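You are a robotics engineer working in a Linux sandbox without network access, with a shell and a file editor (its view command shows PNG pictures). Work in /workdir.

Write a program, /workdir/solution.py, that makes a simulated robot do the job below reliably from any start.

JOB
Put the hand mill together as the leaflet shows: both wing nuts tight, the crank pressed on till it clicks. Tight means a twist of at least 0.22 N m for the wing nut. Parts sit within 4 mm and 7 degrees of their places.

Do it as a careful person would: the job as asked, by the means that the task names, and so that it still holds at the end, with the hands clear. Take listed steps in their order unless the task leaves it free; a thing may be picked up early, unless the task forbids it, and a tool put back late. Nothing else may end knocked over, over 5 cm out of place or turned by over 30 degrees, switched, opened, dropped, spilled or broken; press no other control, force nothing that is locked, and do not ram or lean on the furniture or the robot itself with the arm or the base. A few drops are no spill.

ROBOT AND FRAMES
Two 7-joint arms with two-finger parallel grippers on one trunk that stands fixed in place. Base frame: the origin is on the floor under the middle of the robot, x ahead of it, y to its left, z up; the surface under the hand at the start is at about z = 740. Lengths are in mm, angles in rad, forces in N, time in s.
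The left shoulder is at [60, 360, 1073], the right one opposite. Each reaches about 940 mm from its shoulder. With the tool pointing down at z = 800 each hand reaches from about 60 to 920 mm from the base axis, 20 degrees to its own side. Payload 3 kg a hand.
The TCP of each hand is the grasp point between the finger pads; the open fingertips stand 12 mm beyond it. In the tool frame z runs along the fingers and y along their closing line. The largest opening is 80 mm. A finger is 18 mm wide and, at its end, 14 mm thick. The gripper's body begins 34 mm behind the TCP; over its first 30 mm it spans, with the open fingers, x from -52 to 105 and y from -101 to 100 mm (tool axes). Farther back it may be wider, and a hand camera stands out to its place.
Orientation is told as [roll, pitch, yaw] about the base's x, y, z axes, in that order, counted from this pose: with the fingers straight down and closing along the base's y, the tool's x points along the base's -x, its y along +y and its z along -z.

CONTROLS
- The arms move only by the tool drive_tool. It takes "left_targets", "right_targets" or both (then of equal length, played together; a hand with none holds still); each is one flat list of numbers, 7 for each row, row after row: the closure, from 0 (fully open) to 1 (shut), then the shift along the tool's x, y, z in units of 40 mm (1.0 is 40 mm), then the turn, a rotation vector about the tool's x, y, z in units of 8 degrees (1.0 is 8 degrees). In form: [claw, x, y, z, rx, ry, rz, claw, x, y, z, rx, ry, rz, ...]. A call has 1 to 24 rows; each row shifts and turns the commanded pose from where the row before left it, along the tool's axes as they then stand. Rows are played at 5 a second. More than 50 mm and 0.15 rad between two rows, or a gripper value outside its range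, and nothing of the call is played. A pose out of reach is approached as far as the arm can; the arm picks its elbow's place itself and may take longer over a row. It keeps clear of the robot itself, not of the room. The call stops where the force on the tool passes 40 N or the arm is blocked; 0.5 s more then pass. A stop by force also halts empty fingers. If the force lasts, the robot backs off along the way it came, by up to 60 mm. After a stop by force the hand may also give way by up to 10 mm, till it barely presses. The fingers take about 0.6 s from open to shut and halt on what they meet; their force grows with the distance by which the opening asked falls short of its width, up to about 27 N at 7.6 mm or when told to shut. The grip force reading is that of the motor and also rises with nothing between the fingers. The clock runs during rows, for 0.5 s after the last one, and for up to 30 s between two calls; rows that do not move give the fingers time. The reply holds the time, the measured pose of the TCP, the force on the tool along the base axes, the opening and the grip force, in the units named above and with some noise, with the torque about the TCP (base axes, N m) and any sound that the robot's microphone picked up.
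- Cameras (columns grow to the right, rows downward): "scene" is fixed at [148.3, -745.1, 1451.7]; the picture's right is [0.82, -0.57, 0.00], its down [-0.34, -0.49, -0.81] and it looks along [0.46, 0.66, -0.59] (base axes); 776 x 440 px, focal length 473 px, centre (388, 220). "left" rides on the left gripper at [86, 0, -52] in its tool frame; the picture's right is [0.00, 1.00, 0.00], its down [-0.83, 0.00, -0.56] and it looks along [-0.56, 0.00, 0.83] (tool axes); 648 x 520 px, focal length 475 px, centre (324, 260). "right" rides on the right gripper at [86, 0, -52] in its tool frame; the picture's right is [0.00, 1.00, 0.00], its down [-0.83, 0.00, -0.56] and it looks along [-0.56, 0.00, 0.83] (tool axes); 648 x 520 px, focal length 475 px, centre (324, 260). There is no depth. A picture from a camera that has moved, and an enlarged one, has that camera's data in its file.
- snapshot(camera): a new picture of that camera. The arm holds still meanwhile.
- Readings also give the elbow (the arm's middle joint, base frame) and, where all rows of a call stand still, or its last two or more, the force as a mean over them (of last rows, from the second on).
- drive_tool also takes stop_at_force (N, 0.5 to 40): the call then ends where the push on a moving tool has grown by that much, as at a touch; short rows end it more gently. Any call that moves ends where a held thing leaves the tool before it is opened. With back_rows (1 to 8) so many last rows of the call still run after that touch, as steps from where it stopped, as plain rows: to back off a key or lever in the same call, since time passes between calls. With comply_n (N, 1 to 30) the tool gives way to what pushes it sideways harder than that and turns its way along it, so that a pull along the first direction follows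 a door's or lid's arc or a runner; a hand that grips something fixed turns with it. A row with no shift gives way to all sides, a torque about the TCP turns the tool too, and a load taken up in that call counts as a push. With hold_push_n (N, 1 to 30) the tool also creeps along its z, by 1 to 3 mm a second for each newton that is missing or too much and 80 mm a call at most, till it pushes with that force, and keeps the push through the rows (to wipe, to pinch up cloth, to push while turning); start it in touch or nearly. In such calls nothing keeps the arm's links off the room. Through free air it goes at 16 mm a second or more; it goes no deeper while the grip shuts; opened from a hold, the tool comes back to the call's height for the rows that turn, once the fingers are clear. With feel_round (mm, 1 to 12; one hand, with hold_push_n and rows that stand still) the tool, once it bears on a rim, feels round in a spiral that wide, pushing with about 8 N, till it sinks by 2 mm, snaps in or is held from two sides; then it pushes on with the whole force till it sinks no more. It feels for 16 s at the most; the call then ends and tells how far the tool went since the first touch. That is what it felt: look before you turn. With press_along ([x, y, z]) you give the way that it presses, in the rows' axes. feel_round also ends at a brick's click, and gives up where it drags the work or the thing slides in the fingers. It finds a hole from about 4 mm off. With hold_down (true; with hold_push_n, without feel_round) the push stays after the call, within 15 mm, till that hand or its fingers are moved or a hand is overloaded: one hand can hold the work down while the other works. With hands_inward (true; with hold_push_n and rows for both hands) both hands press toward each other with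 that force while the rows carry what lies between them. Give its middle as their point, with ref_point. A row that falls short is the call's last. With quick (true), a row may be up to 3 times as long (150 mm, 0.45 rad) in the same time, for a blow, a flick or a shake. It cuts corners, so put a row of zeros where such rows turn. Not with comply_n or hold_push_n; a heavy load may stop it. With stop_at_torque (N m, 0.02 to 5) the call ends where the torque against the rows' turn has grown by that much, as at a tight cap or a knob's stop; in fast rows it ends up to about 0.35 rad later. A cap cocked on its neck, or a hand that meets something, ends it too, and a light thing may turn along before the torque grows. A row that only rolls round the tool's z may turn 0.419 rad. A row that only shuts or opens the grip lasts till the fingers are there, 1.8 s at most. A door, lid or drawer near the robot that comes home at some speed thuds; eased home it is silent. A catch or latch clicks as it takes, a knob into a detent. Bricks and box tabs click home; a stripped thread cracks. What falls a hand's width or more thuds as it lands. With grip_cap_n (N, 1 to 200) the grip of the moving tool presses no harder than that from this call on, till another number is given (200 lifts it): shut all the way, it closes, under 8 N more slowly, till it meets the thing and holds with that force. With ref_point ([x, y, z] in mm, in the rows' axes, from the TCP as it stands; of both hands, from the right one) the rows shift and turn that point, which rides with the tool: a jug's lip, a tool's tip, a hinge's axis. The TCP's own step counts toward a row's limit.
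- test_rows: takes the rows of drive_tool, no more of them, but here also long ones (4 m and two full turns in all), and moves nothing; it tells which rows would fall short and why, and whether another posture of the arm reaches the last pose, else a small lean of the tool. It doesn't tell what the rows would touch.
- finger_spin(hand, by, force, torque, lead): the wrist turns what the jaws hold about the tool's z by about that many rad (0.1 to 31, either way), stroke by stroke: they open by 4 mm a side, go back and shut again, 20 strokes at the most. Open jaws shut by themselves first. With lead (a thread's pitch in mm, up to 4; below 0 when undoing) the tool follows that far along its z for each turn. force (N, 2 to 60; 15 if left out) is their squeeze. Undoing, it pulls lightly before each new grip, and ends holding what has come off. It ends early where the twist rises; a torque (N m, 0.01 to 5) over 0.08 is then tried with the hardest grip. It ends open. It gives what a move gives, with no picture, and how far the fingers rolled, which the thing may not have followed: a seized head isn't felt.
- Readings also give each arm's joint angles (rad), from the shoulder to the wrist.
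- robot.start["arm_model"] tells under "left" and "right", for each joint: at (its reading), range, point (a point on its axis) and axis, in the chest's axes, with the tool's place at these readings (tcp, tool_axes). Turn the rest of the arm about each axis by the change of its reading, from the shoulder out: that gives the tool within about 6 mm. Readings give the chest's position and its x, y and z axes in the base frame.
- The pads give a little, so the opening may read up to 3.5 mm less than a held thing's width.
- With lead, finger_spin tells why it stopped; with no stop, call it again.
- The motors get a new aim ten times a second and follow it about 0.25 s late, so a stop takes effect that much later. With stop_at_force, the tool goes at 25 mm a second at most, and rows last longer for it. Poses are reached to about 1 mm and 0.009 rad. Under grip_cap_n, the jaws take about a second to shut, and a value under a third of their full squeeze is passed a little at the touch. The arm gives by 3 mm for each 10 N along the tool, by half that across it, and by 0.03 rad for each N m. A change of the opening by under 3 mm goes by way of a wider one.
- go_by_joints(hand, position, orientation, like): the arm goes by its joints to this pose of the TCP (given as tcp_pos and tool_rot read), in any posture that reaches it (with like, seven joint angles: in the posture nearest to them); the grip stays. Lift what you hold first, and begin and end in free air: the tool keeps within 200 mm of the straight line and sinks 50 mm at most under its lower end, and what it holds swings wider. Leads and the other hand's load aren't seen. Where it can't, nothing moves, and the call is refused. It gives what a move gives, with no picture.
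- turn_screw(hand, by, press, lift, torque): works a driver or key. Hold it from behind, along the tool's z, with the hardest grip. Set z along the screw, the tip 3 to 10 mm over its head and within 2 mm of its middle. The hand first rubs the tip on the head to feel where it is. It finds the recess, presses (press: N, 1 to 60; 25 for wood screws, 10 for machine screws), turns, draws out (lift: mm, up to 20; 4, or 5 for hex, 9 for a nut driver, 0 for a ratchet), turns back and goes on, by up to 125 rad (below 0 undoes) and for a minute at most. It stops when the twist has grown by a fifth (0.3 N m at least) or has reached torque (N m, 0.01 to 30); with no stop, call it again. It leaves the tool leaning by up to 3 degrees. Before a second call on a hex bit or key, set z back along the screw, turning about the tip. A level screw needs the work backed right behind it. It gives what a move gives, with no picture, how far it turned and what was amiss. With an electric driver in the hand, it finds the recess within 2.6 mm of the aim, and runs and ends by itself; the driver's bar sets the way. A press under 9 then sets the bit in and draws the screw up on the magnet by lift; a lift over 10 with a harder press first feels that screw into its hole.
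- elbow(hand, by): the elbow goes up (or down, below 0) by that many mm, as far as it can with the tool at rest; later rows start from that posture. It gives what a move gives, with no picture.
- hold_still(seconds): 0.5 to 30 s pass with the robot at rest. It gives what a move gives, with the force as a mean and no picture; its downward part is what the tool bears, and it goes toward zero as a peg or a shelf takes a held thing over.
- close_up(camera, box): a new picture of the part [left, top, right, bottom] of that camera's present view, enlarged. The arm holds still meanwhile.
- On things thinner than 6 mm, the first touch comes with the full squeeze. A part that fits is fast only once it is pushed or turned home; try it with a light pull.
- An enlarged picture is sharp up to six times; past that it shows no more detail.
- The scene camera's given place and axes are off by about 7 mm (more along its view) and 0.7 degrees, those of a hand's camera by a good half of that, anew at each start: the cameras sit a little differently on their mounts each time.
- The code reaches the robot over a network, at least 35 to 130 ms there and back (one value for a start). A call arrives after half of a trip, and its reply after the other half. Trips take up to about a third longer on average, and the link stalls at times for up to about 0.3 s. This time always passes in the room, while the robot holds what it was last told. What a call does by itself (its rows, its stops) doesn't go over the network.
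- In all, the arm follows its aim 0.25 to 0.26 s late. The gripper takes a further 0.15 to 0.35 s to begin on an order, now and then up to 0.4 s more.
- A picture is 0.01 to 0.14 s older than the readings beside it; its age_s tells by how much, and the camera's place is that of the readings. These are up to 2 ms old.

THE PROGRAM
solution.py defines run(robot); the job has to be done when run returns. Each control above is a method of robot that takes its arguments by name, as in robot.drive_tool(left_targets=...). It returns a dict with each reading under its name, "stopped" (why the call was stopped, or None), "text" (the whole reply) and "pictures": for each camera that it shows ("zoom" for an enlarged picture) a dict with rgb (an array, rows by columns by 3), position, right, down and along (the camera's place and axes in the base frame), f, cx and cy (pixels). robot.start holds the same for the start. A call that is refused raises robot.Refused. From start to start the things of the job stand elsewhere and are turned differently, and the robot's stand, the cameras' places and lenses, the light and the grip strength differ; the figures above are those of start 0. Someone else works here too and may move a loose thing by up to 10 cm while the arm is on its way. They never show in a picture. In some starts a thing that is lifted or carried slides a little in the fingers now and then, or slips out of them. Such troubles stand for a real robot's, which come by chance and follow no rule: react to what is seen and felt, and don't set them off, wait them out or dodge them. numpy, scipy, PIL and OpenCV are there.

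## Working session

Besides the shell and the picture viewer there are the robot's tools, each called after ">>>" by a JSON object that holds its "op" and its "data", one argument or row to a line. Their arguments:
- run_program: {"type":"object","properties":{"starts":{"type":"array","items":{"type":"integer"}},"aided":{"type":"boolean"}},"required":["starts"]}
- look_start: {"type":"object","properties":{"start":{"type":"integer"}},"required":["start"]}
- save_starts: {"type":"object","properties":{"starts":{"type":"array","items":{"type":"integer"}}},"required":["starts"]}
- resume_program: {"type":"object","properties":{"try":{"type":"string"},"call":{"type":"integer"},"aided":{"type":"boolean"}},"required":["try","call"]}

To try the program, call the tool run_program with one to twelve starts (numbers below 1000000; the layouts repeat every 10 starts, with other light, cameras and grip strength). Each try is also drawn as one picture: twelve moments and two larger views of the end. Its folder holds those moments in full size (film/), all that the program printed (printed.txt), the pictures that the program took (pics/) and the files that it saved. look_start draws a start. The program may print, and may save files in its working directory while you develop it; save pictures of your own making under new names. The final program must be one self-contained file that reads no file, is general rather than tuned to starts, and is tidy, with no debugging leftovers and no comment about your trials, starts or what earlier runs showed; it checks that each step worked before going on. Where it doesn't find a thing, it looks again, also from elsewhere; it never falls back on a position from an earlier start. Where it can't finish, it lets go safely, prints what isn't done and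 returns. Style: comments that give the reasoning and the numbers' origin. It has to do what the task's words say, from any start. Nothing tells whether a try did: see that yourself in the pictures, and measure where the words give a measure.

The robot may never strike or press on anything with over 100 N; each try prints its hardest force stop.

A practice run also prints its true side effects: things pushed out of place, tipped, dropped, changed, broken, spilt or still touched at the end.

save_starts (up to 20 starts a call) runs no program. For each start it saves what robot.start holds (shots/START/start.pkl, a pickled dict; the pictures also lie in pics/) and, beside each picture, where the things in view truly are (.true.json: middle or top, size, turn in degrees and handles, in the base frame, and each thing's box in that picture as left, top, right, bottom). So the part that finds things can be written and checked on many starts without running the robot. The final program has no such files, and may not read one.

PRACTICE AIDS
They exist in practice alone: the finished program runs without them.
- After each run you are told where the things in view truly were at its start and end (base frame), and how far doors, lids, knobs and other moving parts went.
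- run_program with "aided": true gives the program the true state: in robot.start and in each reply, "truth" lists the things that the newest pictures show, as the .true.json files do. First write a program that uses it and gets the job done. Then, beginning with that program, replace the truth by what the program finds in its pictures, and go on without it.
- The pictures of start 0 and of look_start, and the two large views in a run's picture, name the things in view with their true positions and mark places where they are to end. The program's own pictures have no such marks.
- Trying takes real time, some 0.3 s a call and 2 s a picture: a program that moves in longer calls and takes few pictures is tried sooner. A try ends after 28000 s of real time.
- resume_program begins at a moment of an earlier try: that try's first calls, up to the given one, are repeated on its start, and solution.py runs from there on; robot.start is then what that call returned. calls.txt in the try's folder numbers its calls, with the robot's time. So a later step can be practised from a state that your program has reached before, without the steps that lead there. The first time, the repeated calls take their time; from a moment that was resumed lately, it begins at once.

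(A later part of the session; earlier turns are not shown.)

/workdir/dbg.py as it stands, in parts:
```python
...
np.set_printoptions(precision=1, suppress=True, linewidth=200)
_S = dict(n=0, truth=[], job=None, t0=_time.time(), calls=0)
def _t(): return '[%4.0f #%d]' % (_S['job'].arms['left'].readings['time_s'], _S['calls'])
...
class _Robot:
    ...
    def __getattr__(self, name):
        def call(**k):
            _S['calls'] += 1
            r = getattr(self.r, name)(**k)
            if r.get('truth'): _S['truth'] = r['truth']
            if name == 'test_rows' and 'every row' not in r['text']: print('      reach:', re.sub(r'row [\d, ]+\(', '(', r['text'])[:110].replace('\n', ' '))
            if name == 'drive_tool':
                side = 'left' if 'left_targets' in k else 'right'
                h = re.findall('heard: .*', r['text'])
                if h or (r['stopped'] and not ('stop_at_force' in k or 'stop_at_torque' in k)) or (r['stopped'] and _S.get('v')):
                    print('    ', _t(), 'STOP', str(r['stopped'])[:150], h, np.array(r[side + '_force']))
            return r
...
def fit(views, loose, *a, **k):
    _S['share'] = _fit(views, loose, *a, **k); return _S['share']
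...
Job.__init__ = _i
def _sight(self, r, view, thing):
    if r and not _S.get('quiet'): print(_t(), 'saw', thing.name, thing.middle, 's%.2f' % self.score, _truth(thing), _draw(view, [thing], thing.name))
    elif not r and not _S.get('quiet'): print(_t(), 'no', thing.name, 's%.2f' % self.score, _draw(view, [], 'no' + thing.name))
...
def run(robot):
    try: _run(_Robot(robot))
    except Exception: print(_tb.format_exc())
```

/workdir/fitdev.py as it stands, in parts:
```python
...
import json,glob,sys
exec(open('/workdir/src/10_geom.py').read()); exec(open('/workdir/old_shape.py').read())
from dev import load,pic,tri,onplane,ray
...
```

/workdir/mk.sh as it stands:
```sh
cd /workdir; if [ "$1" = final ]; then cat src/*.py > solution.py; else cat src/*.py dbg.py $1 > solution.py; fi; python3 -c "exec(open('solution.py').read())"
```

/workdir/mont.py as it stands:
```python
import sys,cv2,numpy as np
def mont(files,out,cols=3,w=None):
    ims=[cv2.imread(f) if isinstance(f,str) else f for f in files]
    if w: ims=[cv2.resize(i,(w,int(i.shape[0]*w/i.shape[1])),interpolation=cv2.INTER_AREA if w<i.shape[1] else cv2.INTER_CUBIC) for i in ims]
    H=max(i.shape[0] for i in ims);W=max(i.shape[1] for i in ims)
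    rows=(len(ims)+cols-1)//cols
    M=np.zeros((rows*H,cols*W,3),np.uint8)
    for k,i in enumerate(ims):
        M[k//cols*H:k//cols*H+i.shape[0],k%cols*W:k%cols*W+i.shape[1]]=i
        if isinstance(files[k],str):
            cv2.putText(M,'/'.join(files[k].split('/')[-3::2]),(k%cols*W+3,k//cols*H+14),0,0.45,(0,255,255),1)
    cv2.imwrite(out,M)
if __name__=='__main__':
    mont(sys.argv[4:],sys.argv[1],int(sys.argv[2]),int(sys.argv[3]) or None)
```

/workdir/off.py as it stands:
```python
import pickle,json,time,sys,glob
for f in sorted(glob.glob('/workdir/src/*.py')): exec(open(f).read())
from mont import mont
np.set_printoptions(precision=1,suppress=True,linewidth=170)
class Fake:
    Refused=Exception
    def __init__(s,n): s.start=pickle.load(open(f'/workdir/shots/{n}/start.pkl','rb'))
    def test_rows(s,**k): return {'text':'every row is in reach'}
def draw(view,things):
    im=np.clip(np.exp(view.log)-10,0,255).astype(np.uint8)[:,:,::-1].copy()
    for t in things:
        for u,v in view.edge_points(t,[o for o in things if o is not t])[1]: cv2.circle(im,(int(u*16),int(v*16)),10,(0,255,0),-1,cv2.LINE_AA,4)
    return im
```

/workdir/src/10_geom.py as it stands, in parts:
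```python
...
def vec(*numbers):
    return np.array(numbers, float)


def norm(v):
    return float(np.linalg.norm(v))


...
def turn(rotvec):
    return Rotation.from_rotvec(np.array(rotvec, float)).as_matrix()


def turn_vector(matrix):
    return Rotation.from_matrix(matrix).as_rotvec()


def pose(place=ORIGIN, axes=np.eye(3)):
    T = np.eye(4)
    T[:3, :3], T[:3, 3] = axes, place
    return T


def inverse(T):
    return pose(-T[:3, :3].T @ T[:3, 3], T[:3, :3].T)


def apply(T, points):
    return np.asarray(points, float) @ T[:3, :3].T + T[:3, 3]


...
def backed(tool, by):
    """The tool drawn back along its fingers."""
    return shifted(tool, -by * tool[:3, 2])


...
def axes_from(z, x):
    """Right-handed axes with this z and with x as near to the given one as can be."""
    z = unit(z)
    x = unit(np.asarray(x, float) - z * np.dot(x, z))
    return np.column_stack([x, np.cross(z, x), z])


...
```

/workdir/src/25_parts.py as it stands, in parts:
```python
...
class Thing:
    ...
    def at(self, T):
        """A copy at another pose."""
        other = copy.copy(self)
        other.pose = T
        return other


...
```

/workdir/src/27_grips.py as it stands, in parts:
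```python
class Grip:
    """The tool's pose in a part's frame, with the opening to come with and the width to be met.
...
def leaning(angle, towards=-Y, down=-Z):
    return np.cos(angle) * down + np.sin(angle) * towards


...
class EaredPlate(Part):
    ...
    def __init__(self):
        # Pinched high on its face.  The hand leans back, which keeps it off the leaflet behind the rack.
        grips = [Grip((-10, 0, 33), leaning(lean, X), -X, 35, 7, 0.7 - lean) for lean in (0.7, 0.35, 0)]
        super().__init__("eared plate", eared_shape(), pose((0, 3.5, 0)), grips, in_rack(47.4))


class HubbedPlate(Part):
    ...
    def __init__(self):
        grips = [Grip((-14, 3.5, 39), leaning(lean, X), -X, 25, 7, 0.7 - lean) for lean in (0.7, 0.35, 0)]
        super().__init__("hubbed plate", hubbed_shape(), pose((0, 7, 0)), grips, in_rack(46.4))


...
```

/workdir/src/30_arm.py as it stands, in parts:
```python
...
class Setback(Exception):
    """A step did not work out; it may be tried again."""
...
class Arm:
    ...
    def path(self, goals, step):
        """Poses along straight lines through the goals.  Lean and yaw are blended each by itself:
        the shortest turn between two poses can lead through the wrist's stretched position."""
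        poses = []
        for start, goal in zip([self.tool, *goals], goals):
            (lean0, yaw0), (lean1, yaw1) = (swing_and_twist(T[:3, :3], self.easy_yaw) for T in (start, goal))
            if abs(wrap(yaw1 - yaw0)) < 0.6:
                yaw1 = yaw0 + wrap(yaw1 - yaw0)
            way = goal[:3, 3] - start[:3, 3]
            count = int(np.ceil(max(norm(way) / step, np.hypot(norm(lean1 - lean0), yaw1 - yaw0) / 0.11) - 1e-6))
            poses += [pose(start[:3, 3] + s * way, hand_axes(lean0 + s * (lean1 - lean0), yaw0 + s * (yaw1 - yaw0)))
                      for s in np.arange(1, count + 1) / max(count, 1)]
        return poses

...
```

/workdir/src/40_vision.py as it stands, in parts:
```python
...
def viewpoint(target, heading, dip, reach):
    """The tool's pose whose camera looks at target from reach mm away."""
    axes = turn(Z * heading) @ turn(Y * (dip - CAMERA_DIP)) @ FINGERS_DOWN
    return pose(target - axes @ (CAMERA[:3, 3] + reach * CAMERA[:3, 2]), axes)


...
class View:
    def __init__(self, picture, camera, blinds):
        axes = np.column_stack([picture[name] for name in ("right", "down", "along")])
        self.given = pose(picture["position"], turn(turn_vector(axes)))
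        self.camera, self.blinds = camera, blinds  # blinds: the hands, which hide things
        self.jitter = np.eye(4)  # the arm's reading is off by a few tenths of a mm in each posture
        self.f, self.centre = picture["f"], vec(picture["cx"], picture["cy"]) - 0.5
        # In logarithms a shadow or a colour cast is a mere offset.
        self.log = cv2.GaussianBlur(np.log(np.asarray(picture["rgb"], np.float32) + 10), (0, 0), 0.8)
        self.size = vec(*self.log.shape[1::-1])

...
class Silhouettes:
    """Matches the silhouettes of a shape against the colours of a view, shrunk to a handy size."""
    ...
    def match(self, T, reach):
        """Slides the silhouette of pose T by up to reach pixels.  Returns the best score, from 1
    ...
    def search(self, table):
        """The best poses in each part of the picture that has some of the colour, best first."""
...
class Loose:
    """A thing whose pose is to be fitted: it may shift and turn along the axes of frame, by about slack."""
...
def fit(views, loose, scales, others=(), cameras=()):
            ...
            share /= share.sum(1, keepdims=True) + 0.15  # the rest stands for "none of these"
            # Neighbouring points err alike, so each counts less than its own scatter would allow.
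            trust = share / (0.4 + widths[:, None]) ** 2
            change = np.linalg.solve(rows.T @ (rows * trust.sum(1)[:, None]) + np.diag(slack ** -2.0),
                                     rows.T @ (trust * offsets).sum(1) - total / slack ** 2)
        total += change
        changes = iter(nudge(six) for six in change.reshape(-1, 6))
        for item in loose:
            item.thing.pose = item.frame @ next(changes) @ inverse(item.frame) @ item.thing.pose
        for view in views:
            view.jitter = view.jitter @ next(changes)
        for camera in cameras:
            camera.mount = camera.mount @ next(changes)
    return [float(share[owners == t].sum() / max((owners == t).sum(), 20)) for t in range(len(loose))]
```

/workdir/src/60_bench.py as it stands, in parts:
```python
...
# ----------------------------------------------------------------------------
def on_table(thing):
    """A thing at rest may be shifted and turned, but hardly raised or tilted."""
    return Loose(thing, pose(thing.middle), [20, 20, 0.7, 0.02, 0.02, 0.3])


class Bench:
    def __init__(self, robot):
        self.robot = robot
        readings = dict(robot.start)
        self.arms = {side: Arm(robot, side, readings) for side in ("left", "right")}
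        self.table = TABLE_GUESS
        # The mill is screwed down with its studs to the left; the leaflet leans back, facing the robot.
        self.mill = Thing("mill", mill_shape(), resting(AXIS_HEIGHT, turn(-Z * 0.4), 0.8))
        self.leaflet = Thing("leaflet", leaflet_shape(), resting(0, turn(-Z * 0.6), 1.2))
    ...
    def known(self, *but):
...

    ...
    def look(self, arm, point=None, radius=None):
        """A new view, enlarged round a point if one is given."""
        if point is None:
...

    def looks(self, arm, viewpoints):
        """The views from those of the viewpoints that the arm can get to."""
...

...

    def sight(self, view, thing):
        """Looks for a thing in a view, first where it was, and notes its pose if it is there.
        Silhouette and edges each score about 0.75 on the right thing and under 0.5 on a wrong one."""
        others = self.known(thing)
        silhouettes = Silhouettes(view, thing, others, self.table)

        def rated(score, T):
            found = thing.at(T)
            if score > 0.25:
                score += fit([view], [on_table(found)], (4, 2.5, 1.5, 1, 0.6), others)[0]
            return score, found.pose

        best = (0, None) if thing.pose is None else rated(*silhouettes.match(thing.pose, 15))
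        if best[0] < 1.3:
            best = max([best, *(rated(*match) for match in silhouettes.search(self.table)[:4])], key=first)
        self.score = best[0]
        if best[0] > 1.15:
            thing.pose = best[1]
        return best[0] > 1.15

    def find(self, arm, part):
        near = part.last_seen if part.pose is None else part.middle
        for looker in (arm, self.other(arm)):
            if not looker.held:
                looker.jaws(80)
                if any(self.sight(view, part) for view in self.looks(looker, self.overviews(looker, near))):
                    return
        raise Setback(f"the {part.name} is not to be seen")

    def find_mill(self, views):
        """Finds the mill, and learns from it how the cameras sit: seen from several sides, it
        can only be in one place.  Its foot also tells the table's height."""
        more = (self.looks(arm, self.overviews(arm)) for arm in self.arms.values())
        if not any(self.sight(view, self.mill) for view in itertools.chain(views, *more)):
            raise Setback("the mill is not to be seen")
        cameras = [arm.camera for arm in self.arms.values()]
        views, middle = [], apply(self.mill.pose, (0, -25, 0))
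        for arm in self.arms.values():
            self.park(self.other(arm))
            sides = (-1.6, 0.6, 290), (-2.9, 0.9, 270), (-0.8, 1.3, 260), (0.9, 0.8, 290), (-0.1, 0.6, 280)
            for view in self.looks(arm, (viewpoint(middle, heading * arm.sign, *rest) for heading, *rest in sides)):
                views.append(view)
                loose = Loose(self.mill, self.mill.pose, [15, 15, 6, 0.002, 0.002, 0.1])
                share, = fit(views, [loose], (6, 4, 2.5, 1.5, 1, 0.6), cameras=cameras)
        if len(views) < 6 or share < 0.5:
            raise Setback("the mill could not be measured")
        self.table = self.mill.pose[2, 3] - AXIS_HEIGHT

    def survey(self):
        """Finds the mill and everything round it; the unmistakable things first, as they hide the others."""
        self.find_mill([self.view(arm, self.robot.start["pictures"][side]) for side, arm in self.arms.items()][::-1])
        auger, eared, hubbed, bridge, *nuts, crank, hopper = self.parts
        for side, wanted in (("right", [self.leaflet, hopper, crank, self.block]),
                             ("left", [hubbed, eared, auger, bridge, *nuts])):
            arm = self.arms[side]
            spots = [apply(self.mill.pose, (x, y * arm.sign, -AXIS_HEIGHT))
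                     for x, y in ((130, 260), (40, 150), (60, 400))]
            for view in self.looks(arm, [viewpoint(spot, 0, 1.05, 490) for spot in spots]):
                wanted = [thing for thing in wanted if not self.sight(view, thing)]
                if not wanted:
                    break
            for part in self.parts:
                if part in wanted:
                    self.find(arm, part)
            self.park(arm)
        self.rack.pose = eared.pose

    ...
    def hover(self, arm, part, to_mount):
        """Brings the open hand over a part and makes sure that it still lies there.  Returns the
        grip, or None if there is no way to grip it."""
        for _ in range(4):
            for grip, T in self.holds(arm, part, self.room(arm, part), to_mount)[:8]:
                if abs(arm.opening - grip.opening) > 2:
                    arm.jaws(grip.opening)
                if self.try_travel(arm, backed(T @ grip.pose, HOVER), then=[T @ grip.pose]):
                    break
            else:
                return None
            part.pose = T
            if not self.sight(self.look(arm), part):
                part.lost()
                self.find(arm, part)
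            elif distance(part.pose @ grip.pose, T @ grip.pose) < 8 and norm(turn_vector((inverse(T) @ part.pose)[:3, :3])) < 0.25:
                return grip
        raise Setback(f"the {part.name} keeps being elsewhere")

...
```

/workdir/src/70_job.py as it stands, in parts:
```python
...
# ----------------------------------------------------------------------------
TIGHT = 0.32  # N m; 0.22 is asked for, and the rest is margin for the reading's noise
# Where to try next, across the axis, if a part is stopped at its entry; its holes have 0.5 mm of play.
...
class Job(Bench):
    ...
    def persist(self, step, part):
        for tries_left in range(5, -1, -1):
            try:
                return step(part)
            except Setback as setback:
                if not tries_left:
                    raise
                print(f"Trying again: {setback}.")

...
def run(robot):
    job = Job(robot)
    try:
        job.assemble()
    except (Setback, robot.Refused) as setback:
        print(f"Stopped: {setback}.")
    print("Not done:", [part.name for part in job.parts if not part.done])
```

```bash
cd /workdir; cat > t2.py <<'E'
exec(open('off.py').read())
def wrist(T,sg=1):
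    v=backed(T,207)[:3,3]-vec(60,360*sg,1073); a=v@T[:3,2]; return np.hypot(a,np.sqrt(v@v-a*a)-88)
for M in (vec(650,-130,880),vec(700,-80,880),vec(700,-130,880)):
    print(M,[((h,d,r),int(wrist(viewpoint(M+vec(0,-25,0),h,d,r)))) for h,d,r in ((-1.6,.6,290),(-2.8,.6,250),(-2.3,.6,270),(-2.3,.8,250),(-.8,.85,260),(-.9,.4,250),(.4,.5,270),(-.1,.6,280),(-1.5,1.,230))])
for c in ((960,228,787),(960,178,787)):
  print([int(wrist(pose(vec(*c)+p,axes_from(leaning(l,X),-X)))) for p,l in (((-10,0,33),.7),((-18,0,29),.9),((-25,0,24),.95),((-30,0,18),.95))])
E
python3 t2.py
python3 - <<'E'
s=open('src/60_bench.py').read()
a=s.index("    def sight(self");b=s.index("    def find(self")
s=s[:a]+'''    def sight(self, view, thing, search=True):
        """Looks for a thing in a view, first where it was, and notes its pose if it is there.
        Silhouette and edges each score about 0.75 on the right thing and under 0.55 on a wrong one."""
        others = self.known(thing)
        silhouettes = Silhouettes(view, thing, others, self.table)

        def rated(T, slack):
            found = thing.at(T)
            loose = Loose(found, pose(found.middle), [slack, slack, 0.7, 0.02, 0.02, 0.3])
            share, = fit([view], [loose], (4, 2.5, 1.5, 1, 0.6), others)
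            return share + silhouettes.match(found.pose, 0)[0], found.pose

        best = (0, None) if thing.pose is None else rated(thing.pose, 2)
        if search and best[0] < 1.3:
            best = max([best, *(rated(T, 20) for _, T in silhouettes.search(self.table)[:4])], key=first)
        self.score = best[0]
        if best[0] > 1.15:
            thing.pose = best[1]
        return best[0] > 1.15

'''+s[b:]
a=s.index("def on_table(");b=s.index("class Bench")
s=s[:a]+s[b:]
s=s.replace("if not self.sight(self.look(arm), part):","if not self.sight(self.look(arm), part, search=False):")
s=s.replace("sides = (-1.6, 0.6, 290), (-2.9, 0.9, 270), (-0.8, 1.3, 260), (0.9, 0.8, 290), (-0.1, 0.6, 280)","sides = (0.4, 0.5, 270), (-0.8, 0.85, 260), (-1.6, 0.6, 290), (-2.3, 0.6, 270), (-2.9, 0.8, 250)")
s=s.replace('''            for view in self.looks(arm, [viewpoint(spot, 0, 1.05, 490) for spot in spots]):''','''            viewpoints = [viewpoint(spot, 0, 1.0, 490) for spot in spots]
            if side == "right":
                viewpoints.insert(0, viewpoint(apply(self.mill.pose, (330, -100, -60)), 0, 0.8, 560))
            for view in self.looks(arm, viewpoints):''')
open('src/60_bench.py','w').write(s)
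s=open('src/27_grips.py').read()
s=s.replace('''        # Pinched high on its face.  The hand leans back, which keeps it off the leaflet behind the rack.
        grips = [Grip((-10, 0, 33), leaning(lean, X), -X, 35, 7, 0.7 - lean) for lean in (0.7, 0.35, 0)]''','''        # Pinched high on its face, over its middle as far as the arm's stretch to the rack allows.
        grips = [Grip((x, 0, z), leaning(lean, X), -X, 35, 7, -x / 10)
                 for x, z, lean in ((-10, 33, 0.7), (-18, 29, 0.85), (-27, 22, 0.9))]''')
s=s.replace('''        grips = [Grip((-14, 3.5, 39), leaning(lean, X), -X, 25, 7, 0.7 - lean) for lean in (0.7, 0.35, 0)]''','''        grips = [Grip((x, 3.5, z), leaning(lean, X), -X, 25, 7, -x / 10)
                 for x, z, lean in ((-14, 39, 0.7), (-22, 34, 0.85), (-30, 27, 0.9))]''')
open('src/27_grips.py','w').write(s)
s=open('dbg.py').read()
s=s.replace("def _sight(self, r, view, thing):","def _sight(self, r, view, thing, **k):")
s=s.replace("if name == 'test_rows' and 'every row' not in r['text']: print(","if name == 'test_rows' and 'every row' not in r['text'] and _S.get('lastreach') != _t()[:5]: _S['lastreach'] = _t()[:5]; print(")
s=s.replace("print(f\"Stopped","print(f\"Stopped")
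s+='''
'''
# keep the tool reply short: the log goes to a file
s=s.replace("_S = dict(","_log = open('log.txt', 'w'); _print = print\ndef print(*a): _print(*a, file=_log, flush=True)\n_S = dict(")
s=s.replace("    except Exception: print(_tb.format_exc())","    except Exception: print(_tb.format_exc())\n    _print(''.join(l for l in open('log.txt') if l.startswith(('Trying', 'Stopped', 'Not done', 'Done', 'Traceback')))[-600:])")
open('dbg.py','w').write(s)
E
sh mk.sh
```

```text
[ 650. -130.  880.] [((-1.6, 0.6, 290), 595), ((-2.8, 0.6, 250), 814), ((-2.3, 0.6, 270), 736), ((-2.3, 0.8, 250), 722), ((-0.8, 0.85, 260), 610), ((-0.9, 0.4, 250), 473), ((0.4, 0.5, 270), 634), ((-0.1, 0.6, 280), 553), ((-1.5, 1.0, 230), 688)]
[700. -80. 880.] [((-1.6, 0.6, 290), 620), ((-2.8, 0.6, 250), 834), ((-2.3, 0.6, 270), 761), ((-2.3, 0.8, 250), 740), ((-0.8, 0.85, 260), 619), ((-0.9, 0.4, 250), 486), ((0.4, 0.5, 270), 621), ((-0.1, 0.6, 280), 548), ((-1.5, 1.0, 230), 698)]
[ 700. -130.  880.] [((-1.6, 0.6, 290), 639), ((-2.8, 0.6, 250), 857), ((-2.3, 0.6, 270), 780), ((-2.3, 0.8, 250), 763), ((-0.8, 0.85, 260), 648), ((-0.9, 0.4, 250), 513), ((0.4, 0.5, 270), 661), ((-0.1, 0.6, 280), 584), ((-1.5, 1.0, 230), 727)]
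[715, 703, 698, 695]
[725, 711, 706, 703]
```

>>> {"op": "run_program", "data": {
  "starts": [0],
  "aided": true
}}

```text
start 0: the program ran to its end; ended at 3739 s after 4724 calls; force stops 0; side effects: mill disc is still touched; picture: runs/024_start0/film.png
truly, at the start (base frame, mm): mill auger middle [566.0, 243.0, 758.0], turned -13.0 degrees; eared grinding plate middle [910.0, 178.0, 787.0], turned 0.0 degrees; hubbed grinding plate middle [910.0, 253.0, 786.0], turned 121.0 degrees; mill bridge middle [684.0, 26.0, 750.0], turned 73.0 degrees; mill hopper middle [820.0, -364.0, 782.0], turned 80.0 degrees; wing nut middle [842.0, 361.0, 751.0], turned -107.0 degrees; wing nut middle [671.0, 304.0, 751.0], turned -131.0 degrees; mill crank middle [660.0, -440.0, 752.0], turned 153.0 degrees
truly, at the end (base frame, mm): mill auger middle [650.0, -179.0, 879.0], turned 9.0 degrees; eared grinding plate middle [650.0, -126.0, 879.0], turned 178.0 degrees; hubbed grinding plate middle [105.0, -52.0, 754.0], turned 145.0 degrees; mill bridge middle [684.0, 26.0, 750.0], turned 73.0 degrees; mill hopper middle [820.0, -364.0, 782.0], turned 80.0 degrees; wing nut middle [842.0, 361.0, 751.0], turned -107.0 degrees; wing nut middle [671.0, 304.0, 751.0], turned -131.0 degrees; mill crank middle [660.0, -440.0, 752.0], turned 153.0 degrees
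Stopped: -21896.163156127666 is not a number from -37.5 to 37.5.
Not done: ['hubbed plate', 'bridge', 'wing nut', 'wing nut', 'crank', 'hopper']
```

```bash
cd /workdir; R=runs/024_start0; wc -l $R/log.txt; cut -c1-250 $R/log.txt | head -60; tail -5 $R/log.txt | cut -c1-300
```

```text
29 runs/024_start0/log.txt
      reach: left hand would fall short: (row 8: the arm is stretched; short by 10.0 mm and 0.052 rad; no clear posture rea
[  31 #34] mill [ 650.  -129.6  878.7] [ 0.1  1.5 -0.1] e0.80 [array([-0.1, -1.4,  5.1, -8.5,  0.2, 10.9]), array([-2.2,  2.7, -1.5,  1.1, -0.5,  3.7])]
[  55 #54] survey leaflet [1017  -73  871]; block [ 839 -510  749]; rack [910 211 751]; auger [565 243 757]; eared plate [909 177 786]; hubbed plate [910 252 785]; bridge [682  25 749]; wing nut [841 360 749]; wing nut [671 304 749]; crank [ 660 -439
[  60 #58] saw auger [566.8 243.  756.9] s1.58  err[ 0.8 -0.  -1.1] tilt90 1
[  74 #71] pick auger True 35.9 1
[  83 #78]  held auger e0.78 slide [-1.2  0.  -0.6] [  7.2   2.2 -11.5] rel [  2.  148.9  -0.9] [ 8.2 -2.1 -4.5]  err[ 0.4  1.3 -1.4] tilt90 [2, 3]
[  88 #86]  held auger e0.77 slide [-0.7 -0.1 -0.8] [ 9.9  2.2 -9.5] rel [  0.7 142.3  -0.3] [ 0.8  2.6 -1.3]  err[-0.2  0.7 -1.5] tilt90 [4, 5]
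[  99 #93] on auger [31.1  0.8  1.8]
[ 113 #104]    touch left left [-0.6 -5.6  1.2] F [-0.4  1.4  0.1] w 0.2
[ 114 #105] pushed auger [0. 0. 0.]
[ 114 #105] == DONE auger real 150
[ 119 #109] saw eared plate [909.1 178.4 786. ] s1.25  err[-0.9  0.4 -1. ] tilt90 6
[ 131 #120] pick eared plate True 7.1 0
[ 136 #124]  held eared plate e0.81 slide [0.6 0.5 0.2] [  4.1 -19.8  -3.6] rel [ 3.  74.5 -0.6] [  1.  -21.3   3. ]  err[ 0.   0.4 -0.9] tilt90 [7, 8]
[ 138 #128]  held eared plate e0.81 slide [1.2 0.5 0.6] [  1.3 -19.1  -1.7] rel [ 0.7 69.3  0.5] [-2.7  0.3  4.2]  err[-0.3  0.4 -1.7] tilt90 [9, 10]
[ 145 #134] on eared plate [23.6  1.   2.7]
[ 163 #147] pushed eared plate [0. 0. 0.]
[ 163 #147] == DONE eared plate real 226
[ 170 #151] saw hubbed plate [910.1 252.4 785.3] s1.37  err[ 0.1 -0.6 -0.7] tilt90 11
[ 181 #161] pick hubbed plate True 7.0 0
[ 187 #166]  held hubbed plate e0.86 slide [-1.1  0.5 -2.4] [-3.8 30.5 -0.5] rel [ 0.5 40.9 -3.5] [-7.7 19.9  5.3]  err[-0.4  0.9 -0.8] tilt90 [12, 13]
[ 192 #174]  held hubbed plate e0.86 slide [-0.9  0.2 -3.2] [-1.7 30.2 -4.1] rel [-2.8 21.2  0.6] [ 3.5  2.6 -1.4]  err[ 0.4  0.7 -1.8] tilt90 [14, 15]
[ 194 #175]    touch left left [ -9.1 -12.9   8.9] F [ 0.9  1.1 -2.6] w 7.0
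[ 199 #182]  held hubbed plate e0.58 slide [-1.2  1.5 -0.7] [-13.7  18.4  57.8] rel [5241096.1 -253517.1   36074.6] [-13.9 -14.1  60.3]  err[ 0.4 -7.1 -1.9] tilt78 [16, 17]
[ 201 #183]    touch left left [-59832.4   2874.2   1695.1] F [-1.4  4.8 -1.8] w 9.0
[3706 #4720] on hubbed plate [-148987.8 3080185.2    1522.5]
     [3706 #4721] STOP None ['heard: thud'] [ 0.2 -0.8 -0.8]
Stopped: -21896.163156127666 is not a number from -37.5 to 37.5.
Not done: ['hubbed plate', 'bridge', 'wing nut', 'wing nut', 'crank', 'hopper']
[ 201 #183]    touch left left [-59832.4   2874.2   1695.1] F [-1.4  4.8 -1.8] w 9.0
[3706 #4720] on hubbed plate [-148987.8 3080185.2    1522.5]
     [3706 #4721] STOP None ['heard: thud'] [ 0.2 -0.8 -0.8]
Stopped: -21896.163156127666 is not a number from -37.5 to 37.5.
Not done: ['hubbed plate', 'bridge', 'wing nut', 'wing nut', 'crank', 'hopper']
```

```bash
cd /workdir; python3 - <<'E'
s=open('src/10_geom.py').read()
s=s.replace('''def inverse(T):''','''def squared_up(T):
    """T without the rounding errors that pile up in its axes."""
    return pose(T[:3, 3], turn(turn_vector(T[:3, :3])))


def inverse(T):''')
open('src/10_geom.py','w').write(s)
s=open('src/40_vision.py').read()
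s=s.replace("item.thing.pose = item.frame @ next(changes) @ inverse(item.frame) @ item.thing.pose","item.thing.pose = squared_up(item.frame @ next(changes) @ inverse(item.frame) @ item.thing.pose)")
s=s.replace('pose(picture["position"], turn(turn_vector(axes)))','squared_up(pose(picture["position"], axes))')
open('src/40_vision.py','w').write(s)
s=open('src/30_arm.py').read()
s=s.replace('''            way = goal[:3, 3] - start[:3, 3]
''','''            way = goal[:3, 3] - start[:3, 3]
            if not norm(way) < 2000:
                raise Setback("a goal lies far beyond the arm's reach")
''')
open('src/30_arm.py','w').write(s)
s=open('src/60_bench.py').read()
s=s.replace("sides = (0.4, 0.5, 270), (-0.8, 0.85, 260), (-1.6, 0.6, 290), (-2.3, 0.6, 270), (-2.9, 0.8, 250)","sides = (0.4, 0.5, 270), (-0.7, 0.9, 240), (-1.6, 0.55, 300), (-2.0, 0.75, 240), (-2.8, 0.8, 250)")
open('src/60_bench.py','w').write(s)
s=open('dbg.py').read()
s=s.replace("            _S['calls'] += 1\n","            _S['calls'] += 1\n            if _S['calls'] > 1300 or _time.time() - _S['t0'] > 2400: raise RuntimeError('dev cap')\n")
s=s.replace("'Traceback')","'Traceback', 'RuntimeError')")
open('dbg.py','w').write(s)
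s=open('src/70_job.py').read()
s=s.replace("for tries_left in range(5, -1, -1):","for tries_left in range(TRIES, -1, -1):").replace("TIGHT = 0.32","TRIES = 5\nTIGHT = 0.32")
open('src/70_job.py','w').write(s)
E
cat > quick.py <<'E'
TRIES=1
E
sh mk.sh quick.py
```

```text
(no output)
```

>>> {"op": "run_program", "data": {
  "starts": [0,1,4,6],
  "aided": true
}}

```text
start 0: the program ran to its end; ended at 910 s after 682 calls; force stops 0; side effects: mill crank is still touched; picture: runs/025_start0/film.png
truly, at the start (base frame, mm): mill auger middle [566.0, 243.0, 758.0], turned -13.0 degrees; eared grinding plate middle [910.0, 178.0, 787.0], turned 0.0 degrees; hubbed grinding plate middle [910.0, 253.0, 786.0], turned 121.0 degrees; mill bridge middle [684.0, 26.0, 750.0], turned 73.0 degrees; mill hopper middle [820.0, -364.0, 782.0], turned 80.0 degrees; wing nut middle [842.0, 361.0, 751.0], turned -107.0 degrees; wing nut middle [671.0, 304.0, 751.0], turned -131.0 degrees; mill crank middle [660.0, -440.0, 752.0], turned 153.0 degrees
truly, at the end (base frame, mm): mill auger middle [650.0, -179.0, 879.0], turned 178.0 degrees; eared grinding plate middle [650.0, -127.0, 879.0], turned -169.0 degrees; hubbed grinding plate middle [650.0, -109.0, 878.0], turned 179.0 degrees; mill bridge middle [650.0, -102.0, 879.0], turned 179.0 degrees; mill hopper middle [820.0, -364.0, 782.0], turned 80.0 degrees; wing nut middle [590.0, -74.0, 880.0], turned -180.0 degrees; wing nut middle [710.0, -74.0, 880.0], turned -180.0 degrees; mill crank middle [568.0, -474.0, 1061.0], turned 94.0 degrees
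Trying again: the fingers did not get hold of the wing nut.
Trying again: the crank is not caught.
Not done: []

start 1: the program ran to its end; ended at 64 s after 54 calls; force stops 0; side effects: none; picture: runs/025_start1/film.png
truly, at the start (base frame, mm): mill auger middle [680.0, 192.0, 758.0], turned 24.0 degrees; eared grinding plate middle [910.0, 178.0, 787.0], turned 0.0 degrees; hubbed grinding plate middle [910.0, 253.0, 786.0], turned 121.0 degrees; mill bridge middle [648.0, -4.0, 750.0], turned 90.0 degrees; mill hopper middle [775.0, -390.0, 782.0], turned 115.0 degrees; wing nut middle [780.0, 205.0, 751.0], turned -25.0 degrees; wing nut middle [606.0, -60.0, 751.0], turned 26.0 degrees; mill crank middle [596.0, -394.0, 752.0], turned 179.0 degrees
truly, at the end (base frame, mm): mill auger middle [680.0, 192.0, 758.0], turned 24.0 degrees; eared grinding plate middle [910.0, 178.0, 787.0], turned 0.0 degrees; hubbed grinding plate middle [910.0, 253.0, 786.0], turned 121.0 degrees; mill bridge middle [648.0, -4.0, 750.0], turned 90.0 degrees; mill hopper middle [775.0, -390.0, 782.0], turned 115.0 degrees; wing nut middle [780.0, 205.0, 751.0], turned -25.0 degrees; wing nut middle [606.0, -60.0, 751.0], turned 26.0 degrees; mill crank middle [596.0, -394.0, 752.0], turned 179.0 degrees
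Trying again: the wing nut lies where it cannot be gripped.
Stopped: the wing nut lies where it cannot be gripped.
Not done: ['auger', 'eared plate', 'hubbed plate', 'bridge', 'wing nut', 'wing nut', 'crank', 'hopper']

start 4: the program ran to its end; ended at 265 s after 232 calls; force stops 1, the hardest at 40 N; side effects: none; picture: runs/025_start4/film.png
truly, at the start (base frame, mm): mill auger middle [609.0, 233.0, 758.0], turned 0.0 degrees; eared grinding plate middle [910.0, 178.0, 787.0], turned 0.0 degrees; hubbed grinding plate middle [910.0, 253.0, 786.0], turned 121.0 degrees; mill bridge middle [629.0, -1.0, 750.0], turned 81.0 degrees; mill hopper middle [653.0, -335.0, 782.0], turned 161.0 degrees; wing nut middle [658.0, 82.0, 751.0], turned -88.0 degrees; wing nut middle [739.0, 298.0, 751.0], turned 163.0 degrees; mill crank middle [668.0, -486.0, 752.0], turned -177.0 degrees
truly, at the end (base frame, mm): mill auger middle [650.0, -179.0, 879.0], turned 2.0 degrees; eared grinding plate middle [650.0, -126.0, 879.0], turned 98.0 degrees; hubbed grinding plate middle [650.0, -109.0, 878.0], turned 0.0 degrees; mill bridge middle [630.0, -1.0, 750.0], turned 82.0 degrees; mill hopper middle [651.0, -582.0, 782.0], turned 160.0 degrees; wing nut middle [739.0, 298.0, 751.0], turned 163.0 degrees; mill crank middle [668.0, -486.0, 752.0], turned -177.0 degrees; leaflet middle [962.0, -207.0, 873.0], turned -87.0 degrees
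Trying again: the fingers did not get hold of the bridge.
Stopped: the fingers did not get hold of the bridge.
Not done: ['bridge', 'wing nut', 'wing nut', 'crank', 'hopper']

start 6: the program ran to its end; ended at 246 s after 275 calls; force stops 0; side effects: none; picture: runs/025_start6/film.png
truly, at the start (base frame, mm): mill auger middle [610.0, 287.0, 758.0], turned 3.0 degrees; eared grinding plate middle [960.0, 228.0, 787.0], turned 0.0 degrees; hubbed grinding plate middle [960.0, 303.0, 786.0], turned 121.0 degrees; mill bridge middle [740.0, 26.0, 750.0], turned 90.0 degrees; mill hopper middle [796.0, -176.0, 782.0], turned 39.0 degrees; wing nut middle [814.0, 117.0, 751.0], turned 159.0 degrees; wing nut middle [715.0, 265.0, 751.0], turned -33.0 degrees; mill crank middle [740.0, -338.0, 752.0], turned 166.0 degrees
truly, at the end (base frame, mm): mill auger middle [700.0, -129.0, 879.0], turned 143.0 degrees; eared grinding plate middle [700.0, -76.0, 879.0], turned -2.0 degrees; hubbed grinding plate middle [960.0, 303.0, 786.0], turned 121.0 degrees; mill bridge middle [740.0, 26.0, 750.0], turned 90.0 degrees; mill hopper middle [796.0, -176.0, 782.0], turned 39.0 degrees; wing nut middle [814.0, 117.0, 751.0], turned 159.0 degrees; wing nut middle [715.0, 265.0, 751.0], turned -33.0 degrees; mill crank middle [740.0, -338.0, 752.0], turned 166.0 degrees
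Trying again: the hubbed plate is not to be seen.
Stopped: the hubbed plate is not to be seen.
Not done: ['hubbed plate', 'bridge', 'wing nut', 'wing nut', 'crank', 'hopper']
```

```bash
cd /workdir; ls runs | tail -4; R=$(ls -d runs/*_start0 | tail -1); cut -c1-200 $R/log.txt | tail -n +17
```

```text
025_start0
025_start1
025_start4
025_start6
[ 163 #144]    touch left left [ 0.4 -5.6  0.9] F [-1.1  1.1 -0.1] w 44.2
[ 164 #145] pushed eared plate [0. 0. 0.]
[ 164 #145] == DONE eared plate real 206
[ 170 #149] no hubbed plate s1.12 11
      reach: left hand would fall short: (row 8: the arm is stretched; short by 20.0 mm and 0.087 rad; no clear posture rea
[ 175 #165] no hubbed plate s0.76 12
[ 178 #168] no hubbed plate s1.09 13
[ 181 #171] no hubbed plate s0.57 14
[ 184 #174] saw hubbed plate [910.5 251.8 784.8] s1.17  err[ 0.5 -1.2 -1.2] tilt90 15
[ 190 #178] saw hubbed plate [909.3 251.7 784.8] s1.34  err[-0.7 -1.3 -1.2] tilt90 16
[ 203 #190] pick hubbed plate True 7.2 0
[ 210 #195]  held hubbed plate e0.74 slide [-5.9 -1.7 -5.4] [ -1.8 109.4 -37.3] rel [-5.  40.9 -7.3] [ -2.2 101.3 -30.9]  err[-1.4 -1.8  5.2] tilt90 [17, 18]
[ 215 #203]  held hubbed plate e0.87 slide [ -4.3  -0.2 -12.5] [ -1.6 109.8  -6.8] rel [ 2.7 38.6 -7.5] [-3.6 -1.3 29.4]  err[ 0.4 -0.1 -2. ] tilt90 [19, 20]
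[ 220 #211]  held hubbed plate e0.86 slide [ -4.1   0.1 -12.6] [ -1.5 107.6  -6. ] rel [ 0.  32.6 -0.1] [ 2.  -4.5  2. ]  err[ 0.2 -0.  -1.5] tilt90 [21, 22]
[ 226 #217] on hubbed plate [16.6  0.2  1.8]
[ 240 #226] pushed hubbed plate [0. 0. 0.]
[ 240 #226] == DONE hubbed plate real 307
[ 244 #230] saw bridge [683.7  25.3 748.4] s1.42  err[-0.3 -0.7 -1.6] tilt90 23
[ 255 #240] pick bridge True 19.2 0
[ 257 #244]  held bridge e0.83 slide [ 0.2  0.  -0.7] [21.3 -1.6 -2.2] rel [-0.2 67.6 -2.4] [20.   1.2 -6.6]  err[ 0.2 -0.  -1.5] tilt89 [24, 25]
[ 262 #252]  held bridge e0.83 slide [ 0.3  0.2 -1. ] [23.7  5.9  3.6] rel [ 0.3 62.5 -0.2] [1.4 9.8 7.8]  err[ 0.4 -0.2 -1.6] tilt90 [26, 27]
[ 270 #258] on bridge [8.2 1.  2. ]
[ 280 #266]    touch left left [ 0.4 -6.6  1.4] F [0.5 1.9 0.1] w 0.1
[ 281 #267] pushed bridge [0.6 0.  0. ]
[ 281 #267] == DONE bridge real 352
[ 292 #272] saw wing nut [841.7 360.5 748.8] s1.75  err[-0.3 -0.5 -2.2] tilt0 28
[ 305 #285] pick wing nut True 14.0 0
[ 311 #292]  held wing nut e0.86 slide [ 0.2  1.4 -2.1] [ 21.8 109.6  -9.9] rel [ 3.2 32.3  0. ] [ 17.7 110.4  -0.3]  err[ 0.6 -0.8 -0.2] tilt91 [29, 30]
[ 316 #300]  held wing nut e0.86 slide [ 0.4  1.6 -1.8] [ 24.3 120.7  -5.9] rel [-0.4 24.8  0.5] [ 6.9 15.2  4. ]  err[ 0.8 -0.3 -0.8] tilt91 [31, 32]
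[ 322 #306]    touch left left [-0.3 -9.8  0.4] F [ 0.3 -0.7  1.6] w 14.1
[ 323 #309]  held wing nut e0.87 slide [ 0.   1.5 -1.9] [ 11.2 117.4 -11.3] rel [-0.7 20.7  0.1] [-13.5  -3.  -10.4]  err[ 0.7 -0.4 -0.5] tilt92 [33, 34]
[ 328 #315]    touch left left [-0.  -1.8 -0.1] F [ 0.5 -0.4 -0.5] w 14.1
[ 328 #315] on wing nut [5.3 0.1 8.8]
[ 542 #419]    stroke False roll 1.19 [ 0.5 12.5  1.3] [-0.1  0.2 -0.7] T-0.02 13.0
[ 550 #429]    twist 0.28 13.8
[ 553 #433]    twist 0.30 13.8
[ 556 #437]    twist 0.31 13.9
[ 559 #441]    twist 0.43 14.0
[ 562 #443] == DONE wing nut real 719
[ 571 #448] saw wing nut [671.2 303.8 748.7] s1.60  err[ 0.2 -0.2 -2.3] tilt0 35
[ 575 #451]    touch left left [-0.6  0.1 -0.2] F [ 0.5 -0.3  0.8] w 29.9
Trying again: the fingers did not get hold of the wing nut.
[ 579 #456] saw wing nut [671.1 304.2 748.5] s1.62  err[ 0.1  0.2 -2.5] tilt0 36
[ 590 #466] pick wing nut True 13.9 0
[ 597 #473]  held wing nut e0.87 slide [ 0.   1.9 -0.6] [11.2  4.3 13.8] rel [ 2.4 30.7 -2.4] [14.8  3.1 17.5]  err[ 0.5 -0.6 -0.7] tilt90 [37, 38]
[ 602 #481]  held wing nut e0.87 slide [-0.2  1.6 -1.1] [-0.7  8.9 18.4] rel [ 0.1 24.7 -0.2] [-14.5   5.4   6. ]  err[ 0.3 -0.6 -0.8] tilt91 [39, 40]
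[ 608 #487]    touch left left [ 0.5 -2.2 -0.4] F [0.1 0.  0.4] w 13.9
[ 608 #487] on wing nut [5.7 0.6 1.8]
[ 802 #577]    stroke False roll 1.74 [ 1.1 13.7  1.7] [-0.2  1.4 -0.5] T0.02 13.3
[ 820 #600]    twist 0.38 14.0
[ 824 #602] == DONE wing nut real 1035
[ 828 #606] saw crank [ 660.7 -438.5  750.9] s1.58  err[ 0.7  1.5 -1.1] tilt90 41
[ 843 #620] pick crank True 23.5 1
[ 854 #628]  held crank e0.82 slide [-0.3  1.1  0.4] [-9.7 -0.8 -1.1] rel [ 0.1 34.6  0.7] [-7.  -3.4 -2.4]  err[ 0.   0.2 -1.1] tilt90 [42, 43]
[ 859 #636]  held crank e0.80 slide [0.2 2.  1.3] [-8.2  0.1 -0.6] rel [-0.2 29.5  0.2] [-0.4 -0.7 -3.1]  err[-0.1  0.4 -1.8] tilt90 [44, 45]
[ 864 #644]  held crank e0.81 slide [0.1 2.3 1.1] [-7.   0.7 -0.7] rel [-0.8 22.  -0. ] [ 0.8 -0.1 -3.1]  err[ 0.2 -0.1 -1.6] tilt90 [46, 47]
     [ 869 #650] STOP None ['heard: snap'] [ 1.6 -7.1 -1.8]
[ 871 #650] on crank [-2.7  1.   3.3]
Trying again: the crank is not caught.
[ 872 #651] == DONE crank real 1099
     [ 876 #656] STOP None ['heard: pop'] [-0.8  0.2 -1.4]
[ 885 #659]  held crank e0.47 slide [-6.7  1.9  4.7] [-84.3   6.8 -68.8] rel [  7.6 -64.5 -68.1] [   69.3 -2256.2  2089.7]  err[ 4.5 -5.  -3.8] tilt8 [48, 49]
[ 889 #666]  held crank e0.62 slide [-4.3 -2.9  9.7] [-54.7  80.1 -36.5] rel [ -3.  -70.1 -56.3] [ -120.7 -2176.8  2232.2]  err[ 1.8 -2.6 -6.7] tilt6 [50, 51]
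[ 892 #671]  held crank e0.81 slide [ 0.6  1.8 16.8] [-155.2   79.5    3.1] rel [ -3.9 -73.3 -61.7] [   30.6  2312.  -2087.6]  err[-0.5  0.5 -1. ] tilt6 [52, 53]
[ 896 #675]    touch right left [ -0.3  -0.6 -19. ] F [ 0.  -0.3 -1.2] w 23.8
[ 896 #675] on hopper [-167.   253.8   10.5]
[ 899 #677] == DONE hopper real 1145
Not done: []
```

```bash
cd /workdir; for s in 1 4 6; do echo "=== $s"; grep -v "held\|reach:" runs/025_start$s/log.txt | cut -c1-330; done; R=runs/025_start; python3 mont.py v/a.png 4 480 ${R}0/d01[1356]* ${R}0/d0{17,18,22}* $(ls ${R}6/d*nohub* | head -4) ${R}4/film/11*
```

```text
=== 1
[  38 #34] mill [ 649.8 -129.9  881.4] [1.9 1.3 1.7] e0.80 [array([ 1.4,  0.8, -2. ,  3.6, -1.9,  4. ]), array([ 0.3,  2.8,  6.2, -9.2,  7. , -0.1])]
[  64 #54] survey leaflet [1041 -120  874]; block [ 840 -510  752]; rack [912 211 753]; auger [678 190 759]; eared plate [911 177 789]; hubbed plate [910 253 788]; bridge [649  -6 751]; wing nut [607 -61 752]; wing nut [780 205 752]; crank [ 597 -395  754]; hopper [ 775 -391  783]
[  64 #54] pick wing nut False 79.9 
Trying again: the wing nut lies where it cannot be gripped.
[  64 #54] pick wing nut False 79.9 
Stopped: the wing nut lies where it cannot be gripped.
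Not done: ['auger', 'eared plate', 'hubbed plate', 'bridge', 'wing nut', 'wing nut', 'crank', 'hopper']
=== 4
[  34 #34] mill [ 650.1 -130.2  878.3] [-0.7  0.4  2.7] e0.81 [array([ 0.3, -1. , -5. , -1. ,  2.3, -0.7]), array([-0.1, -4. , -5.7, -7.7, -3.3, -2.4])]
[  58 #54] survey leaflet [ 954 -207  871]; block [ 843 -511  748]; rack [909 211 750]; auger [607 232 756]; eared plate [908 178 786]; hubbed plate [910 252 785]; bridge [628  -2 748]; wing nut [658  81 749]; wing nut [738 298 749]; crank [ 670 -486  751]; hopper [ 654 -335  781]
[  62 #58] saw hopper [ 654.2 -334.9  780.7] s1.62  err[ 1.2  0.1 -1.3] tilt0 1
[  74 #69] pick hopper True 2.3 0
[  84 #79]    touch right left [ 0.6  0.5 -8.2] F [ 0.3  0.  -0.6] w 2.3
[  87 #81] put down
[  92 #85] saw auger [608.7 232.8 756.3] s1.61  err[-0.3 -0.2 -1.7] tilt90 3
[ 102 #94] pick auger True 36.0 1
[ 123 #112] on auger [29.3  1.   3.1]
[ 136 #120]    touch left left [-1.2 -6.2  0.6] F [0.5 2.  0.2] w 0.1
[ 136 #121] pushed auger [0.2 0.  0. ]
[ 136 #121] == DONE auger real 169
[ 142 #125] saw eared plate [909.  178.1 785.3] s1.24  err[-1.   0.1 -1.7] tilt90 8
[ 156 #139] pick eared plate True 6.8 0
[ 174 #157] on eared plate [22.6  0.6  7. ]
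[ 187 #164]    touch left left [-0.9 -6.1  2. ] F [ 0.2  1.6 -0.1] w 43.6
[ 188 #165] pushed eared plate [0.1 0.  0. ]
[ 188 #165] == DONE eared plate real 231
[ 194 #169] saw hubbed plate [909.8 250.1 785.7] s1.18  err[-0.2 -2.9 -0.3] tilt90 13
[ 205 #179] pick hubbed plate True 6.7 0
[ 223 #198] on hubbed plate [16.7  0.5  8. ]
[ 236 #204]    touch left left [-0.5 -6.3  0.4] F [0.4 2.4 0.3] w 0.0
[ 237 #205] pushed hubbed plate [0.3 0.  0. ]
[ 237 #205] == DONE hubbed plate real 292
[ 241 #209] saw bridge [628.9  -2.1 748. ] s1.50  err[-0.1 -1.1 -2. ] tilt90 18
[ 246 #212]    touch left left [ 0.5 -0.6 -1. ] F [0.6 0.5 0. ] w 40.1
Trying again: the fingers did not get hold of the bridge.
[ 250 #217] saw bridge [629.3  -1.6 747.7] s1.46  err[ 0.3 -0.6 -2.3] tilt90 19
     [ 261 #230] STOP stopped in row 1 (left hand): the force on the tool passed its limit at 40 N (the readings are from after the stop); the commanded pose is now the mea [] [0.  0.1 0.3]
Stopped: the fingers did not get hold of the bridge.
Not done: ['bridge', 'wing nut', 'wing nut', 'crank', 'hopper']
=== 6
[  34 #34] mill [699.7 -80.6 879.4] [-0.6  0.1  1.5] e0.80 [array([ 0.9,  4.1,  3.9, -2.6,  2.2, -3.2]), array([ 5. ,  1.5, -3.5, -2.2,  1.5,  3.2])]
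[  63 #60] survey leaflet [1065 -216  873]; rack [962 261 751]; auger [609 286 757]; eared plate [961 227 787]; hubbed plate [961 303 786]; bridge [742  24 749]; wing nut [816 116 750]; wing nut [717 264 750]; crank [ 741 -339  752]; hopper [ 795 -178  781]
[  68 #64] saw auger [609.6 286.9 757.3] s1.57  err[-0.4 -0.1 -0.7] tilt90 1
[  76 #69] pick auger True 35.7 1
[  96 #87] on auger [30.3  0.5  4. ]
[ 107 #93]    touch left left [-1.  -6.4 -1. ] F [0.  1.1 0.2] w 0.0
[ 108 #94] pushed auger [0.4 0.  0. ]
[ 108 #94] == DONE auger real 139
[ 113 #98] saw eared plate [960.9 228.6 786.5] s1.21  err[ 0.9  0.6 -0.5] tilt90 6
[ 124 #108] pick eared plate True 6.7 0
[ 139 #123] on eared plate [23.   0.2  2.3]
[ 153 #131]    touch left left [-0.8 -6.7  1.2] F [-0.1 -0.1 -0.5] w 43.7
[ 154 #132] pushed eared plate [0.7 0.  0. ]
[ 154 #132] == DONE eared plate real 200
[ 161 #136] no hubbed plate s1.09 11
[ 166 #152] no hubbed plate s0.71 12
[ 169 #155] no hubbed plate s0.00 13
[ 172 #158] no hubbed plate s0.89 14
[ 176 #161] no hubbed plate s0.64 15
[ 178 #164] no hubbed plate s0.45 16
[ 182 #167] no hubbed plate s0.65 17
[ 190 #189] no hubbed plate s0.49 18
[ 193 #192] no hubbed plate s0.00 19
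[ 195 #195] no hubbed plate s0.75 20
[ 198 #198] no hubbed plate s0.74 21
[ 201 #201] no hubbed plate s0.70 22
[ 204 #204] no hubbed plate s0.51 23
[ 207 #207] no hubbed plate s0.52 24
Trying again: the hubbed plate is not to be seen.
[ 212 #223] no hubbed plate s0.63 25
[ 214 #226] no hubbed plate s0.36 26
[ 218 #229] no hubbed plate s0.77 27
[ 221 #232] no hubbed plate s0.64 28
[ 224 #235] no hubbed plate s0.53 29
[ 228 #238] no hubbed plate s0.63 30
[ 234 #244] no hubbed plate s0.59 31
[ 241 #269] no hubbed plate s0.68 32
[ 243 #272] no hubbed plate s0.50 33
[ 245 #275] no hubbed plate s0.51 34
Stopped: the hubbed plate is not to be seen.
Not done: ['hubbed plate', 'bridge', 'wing nut', 'wing nut', 'crank', 'hopper']
```

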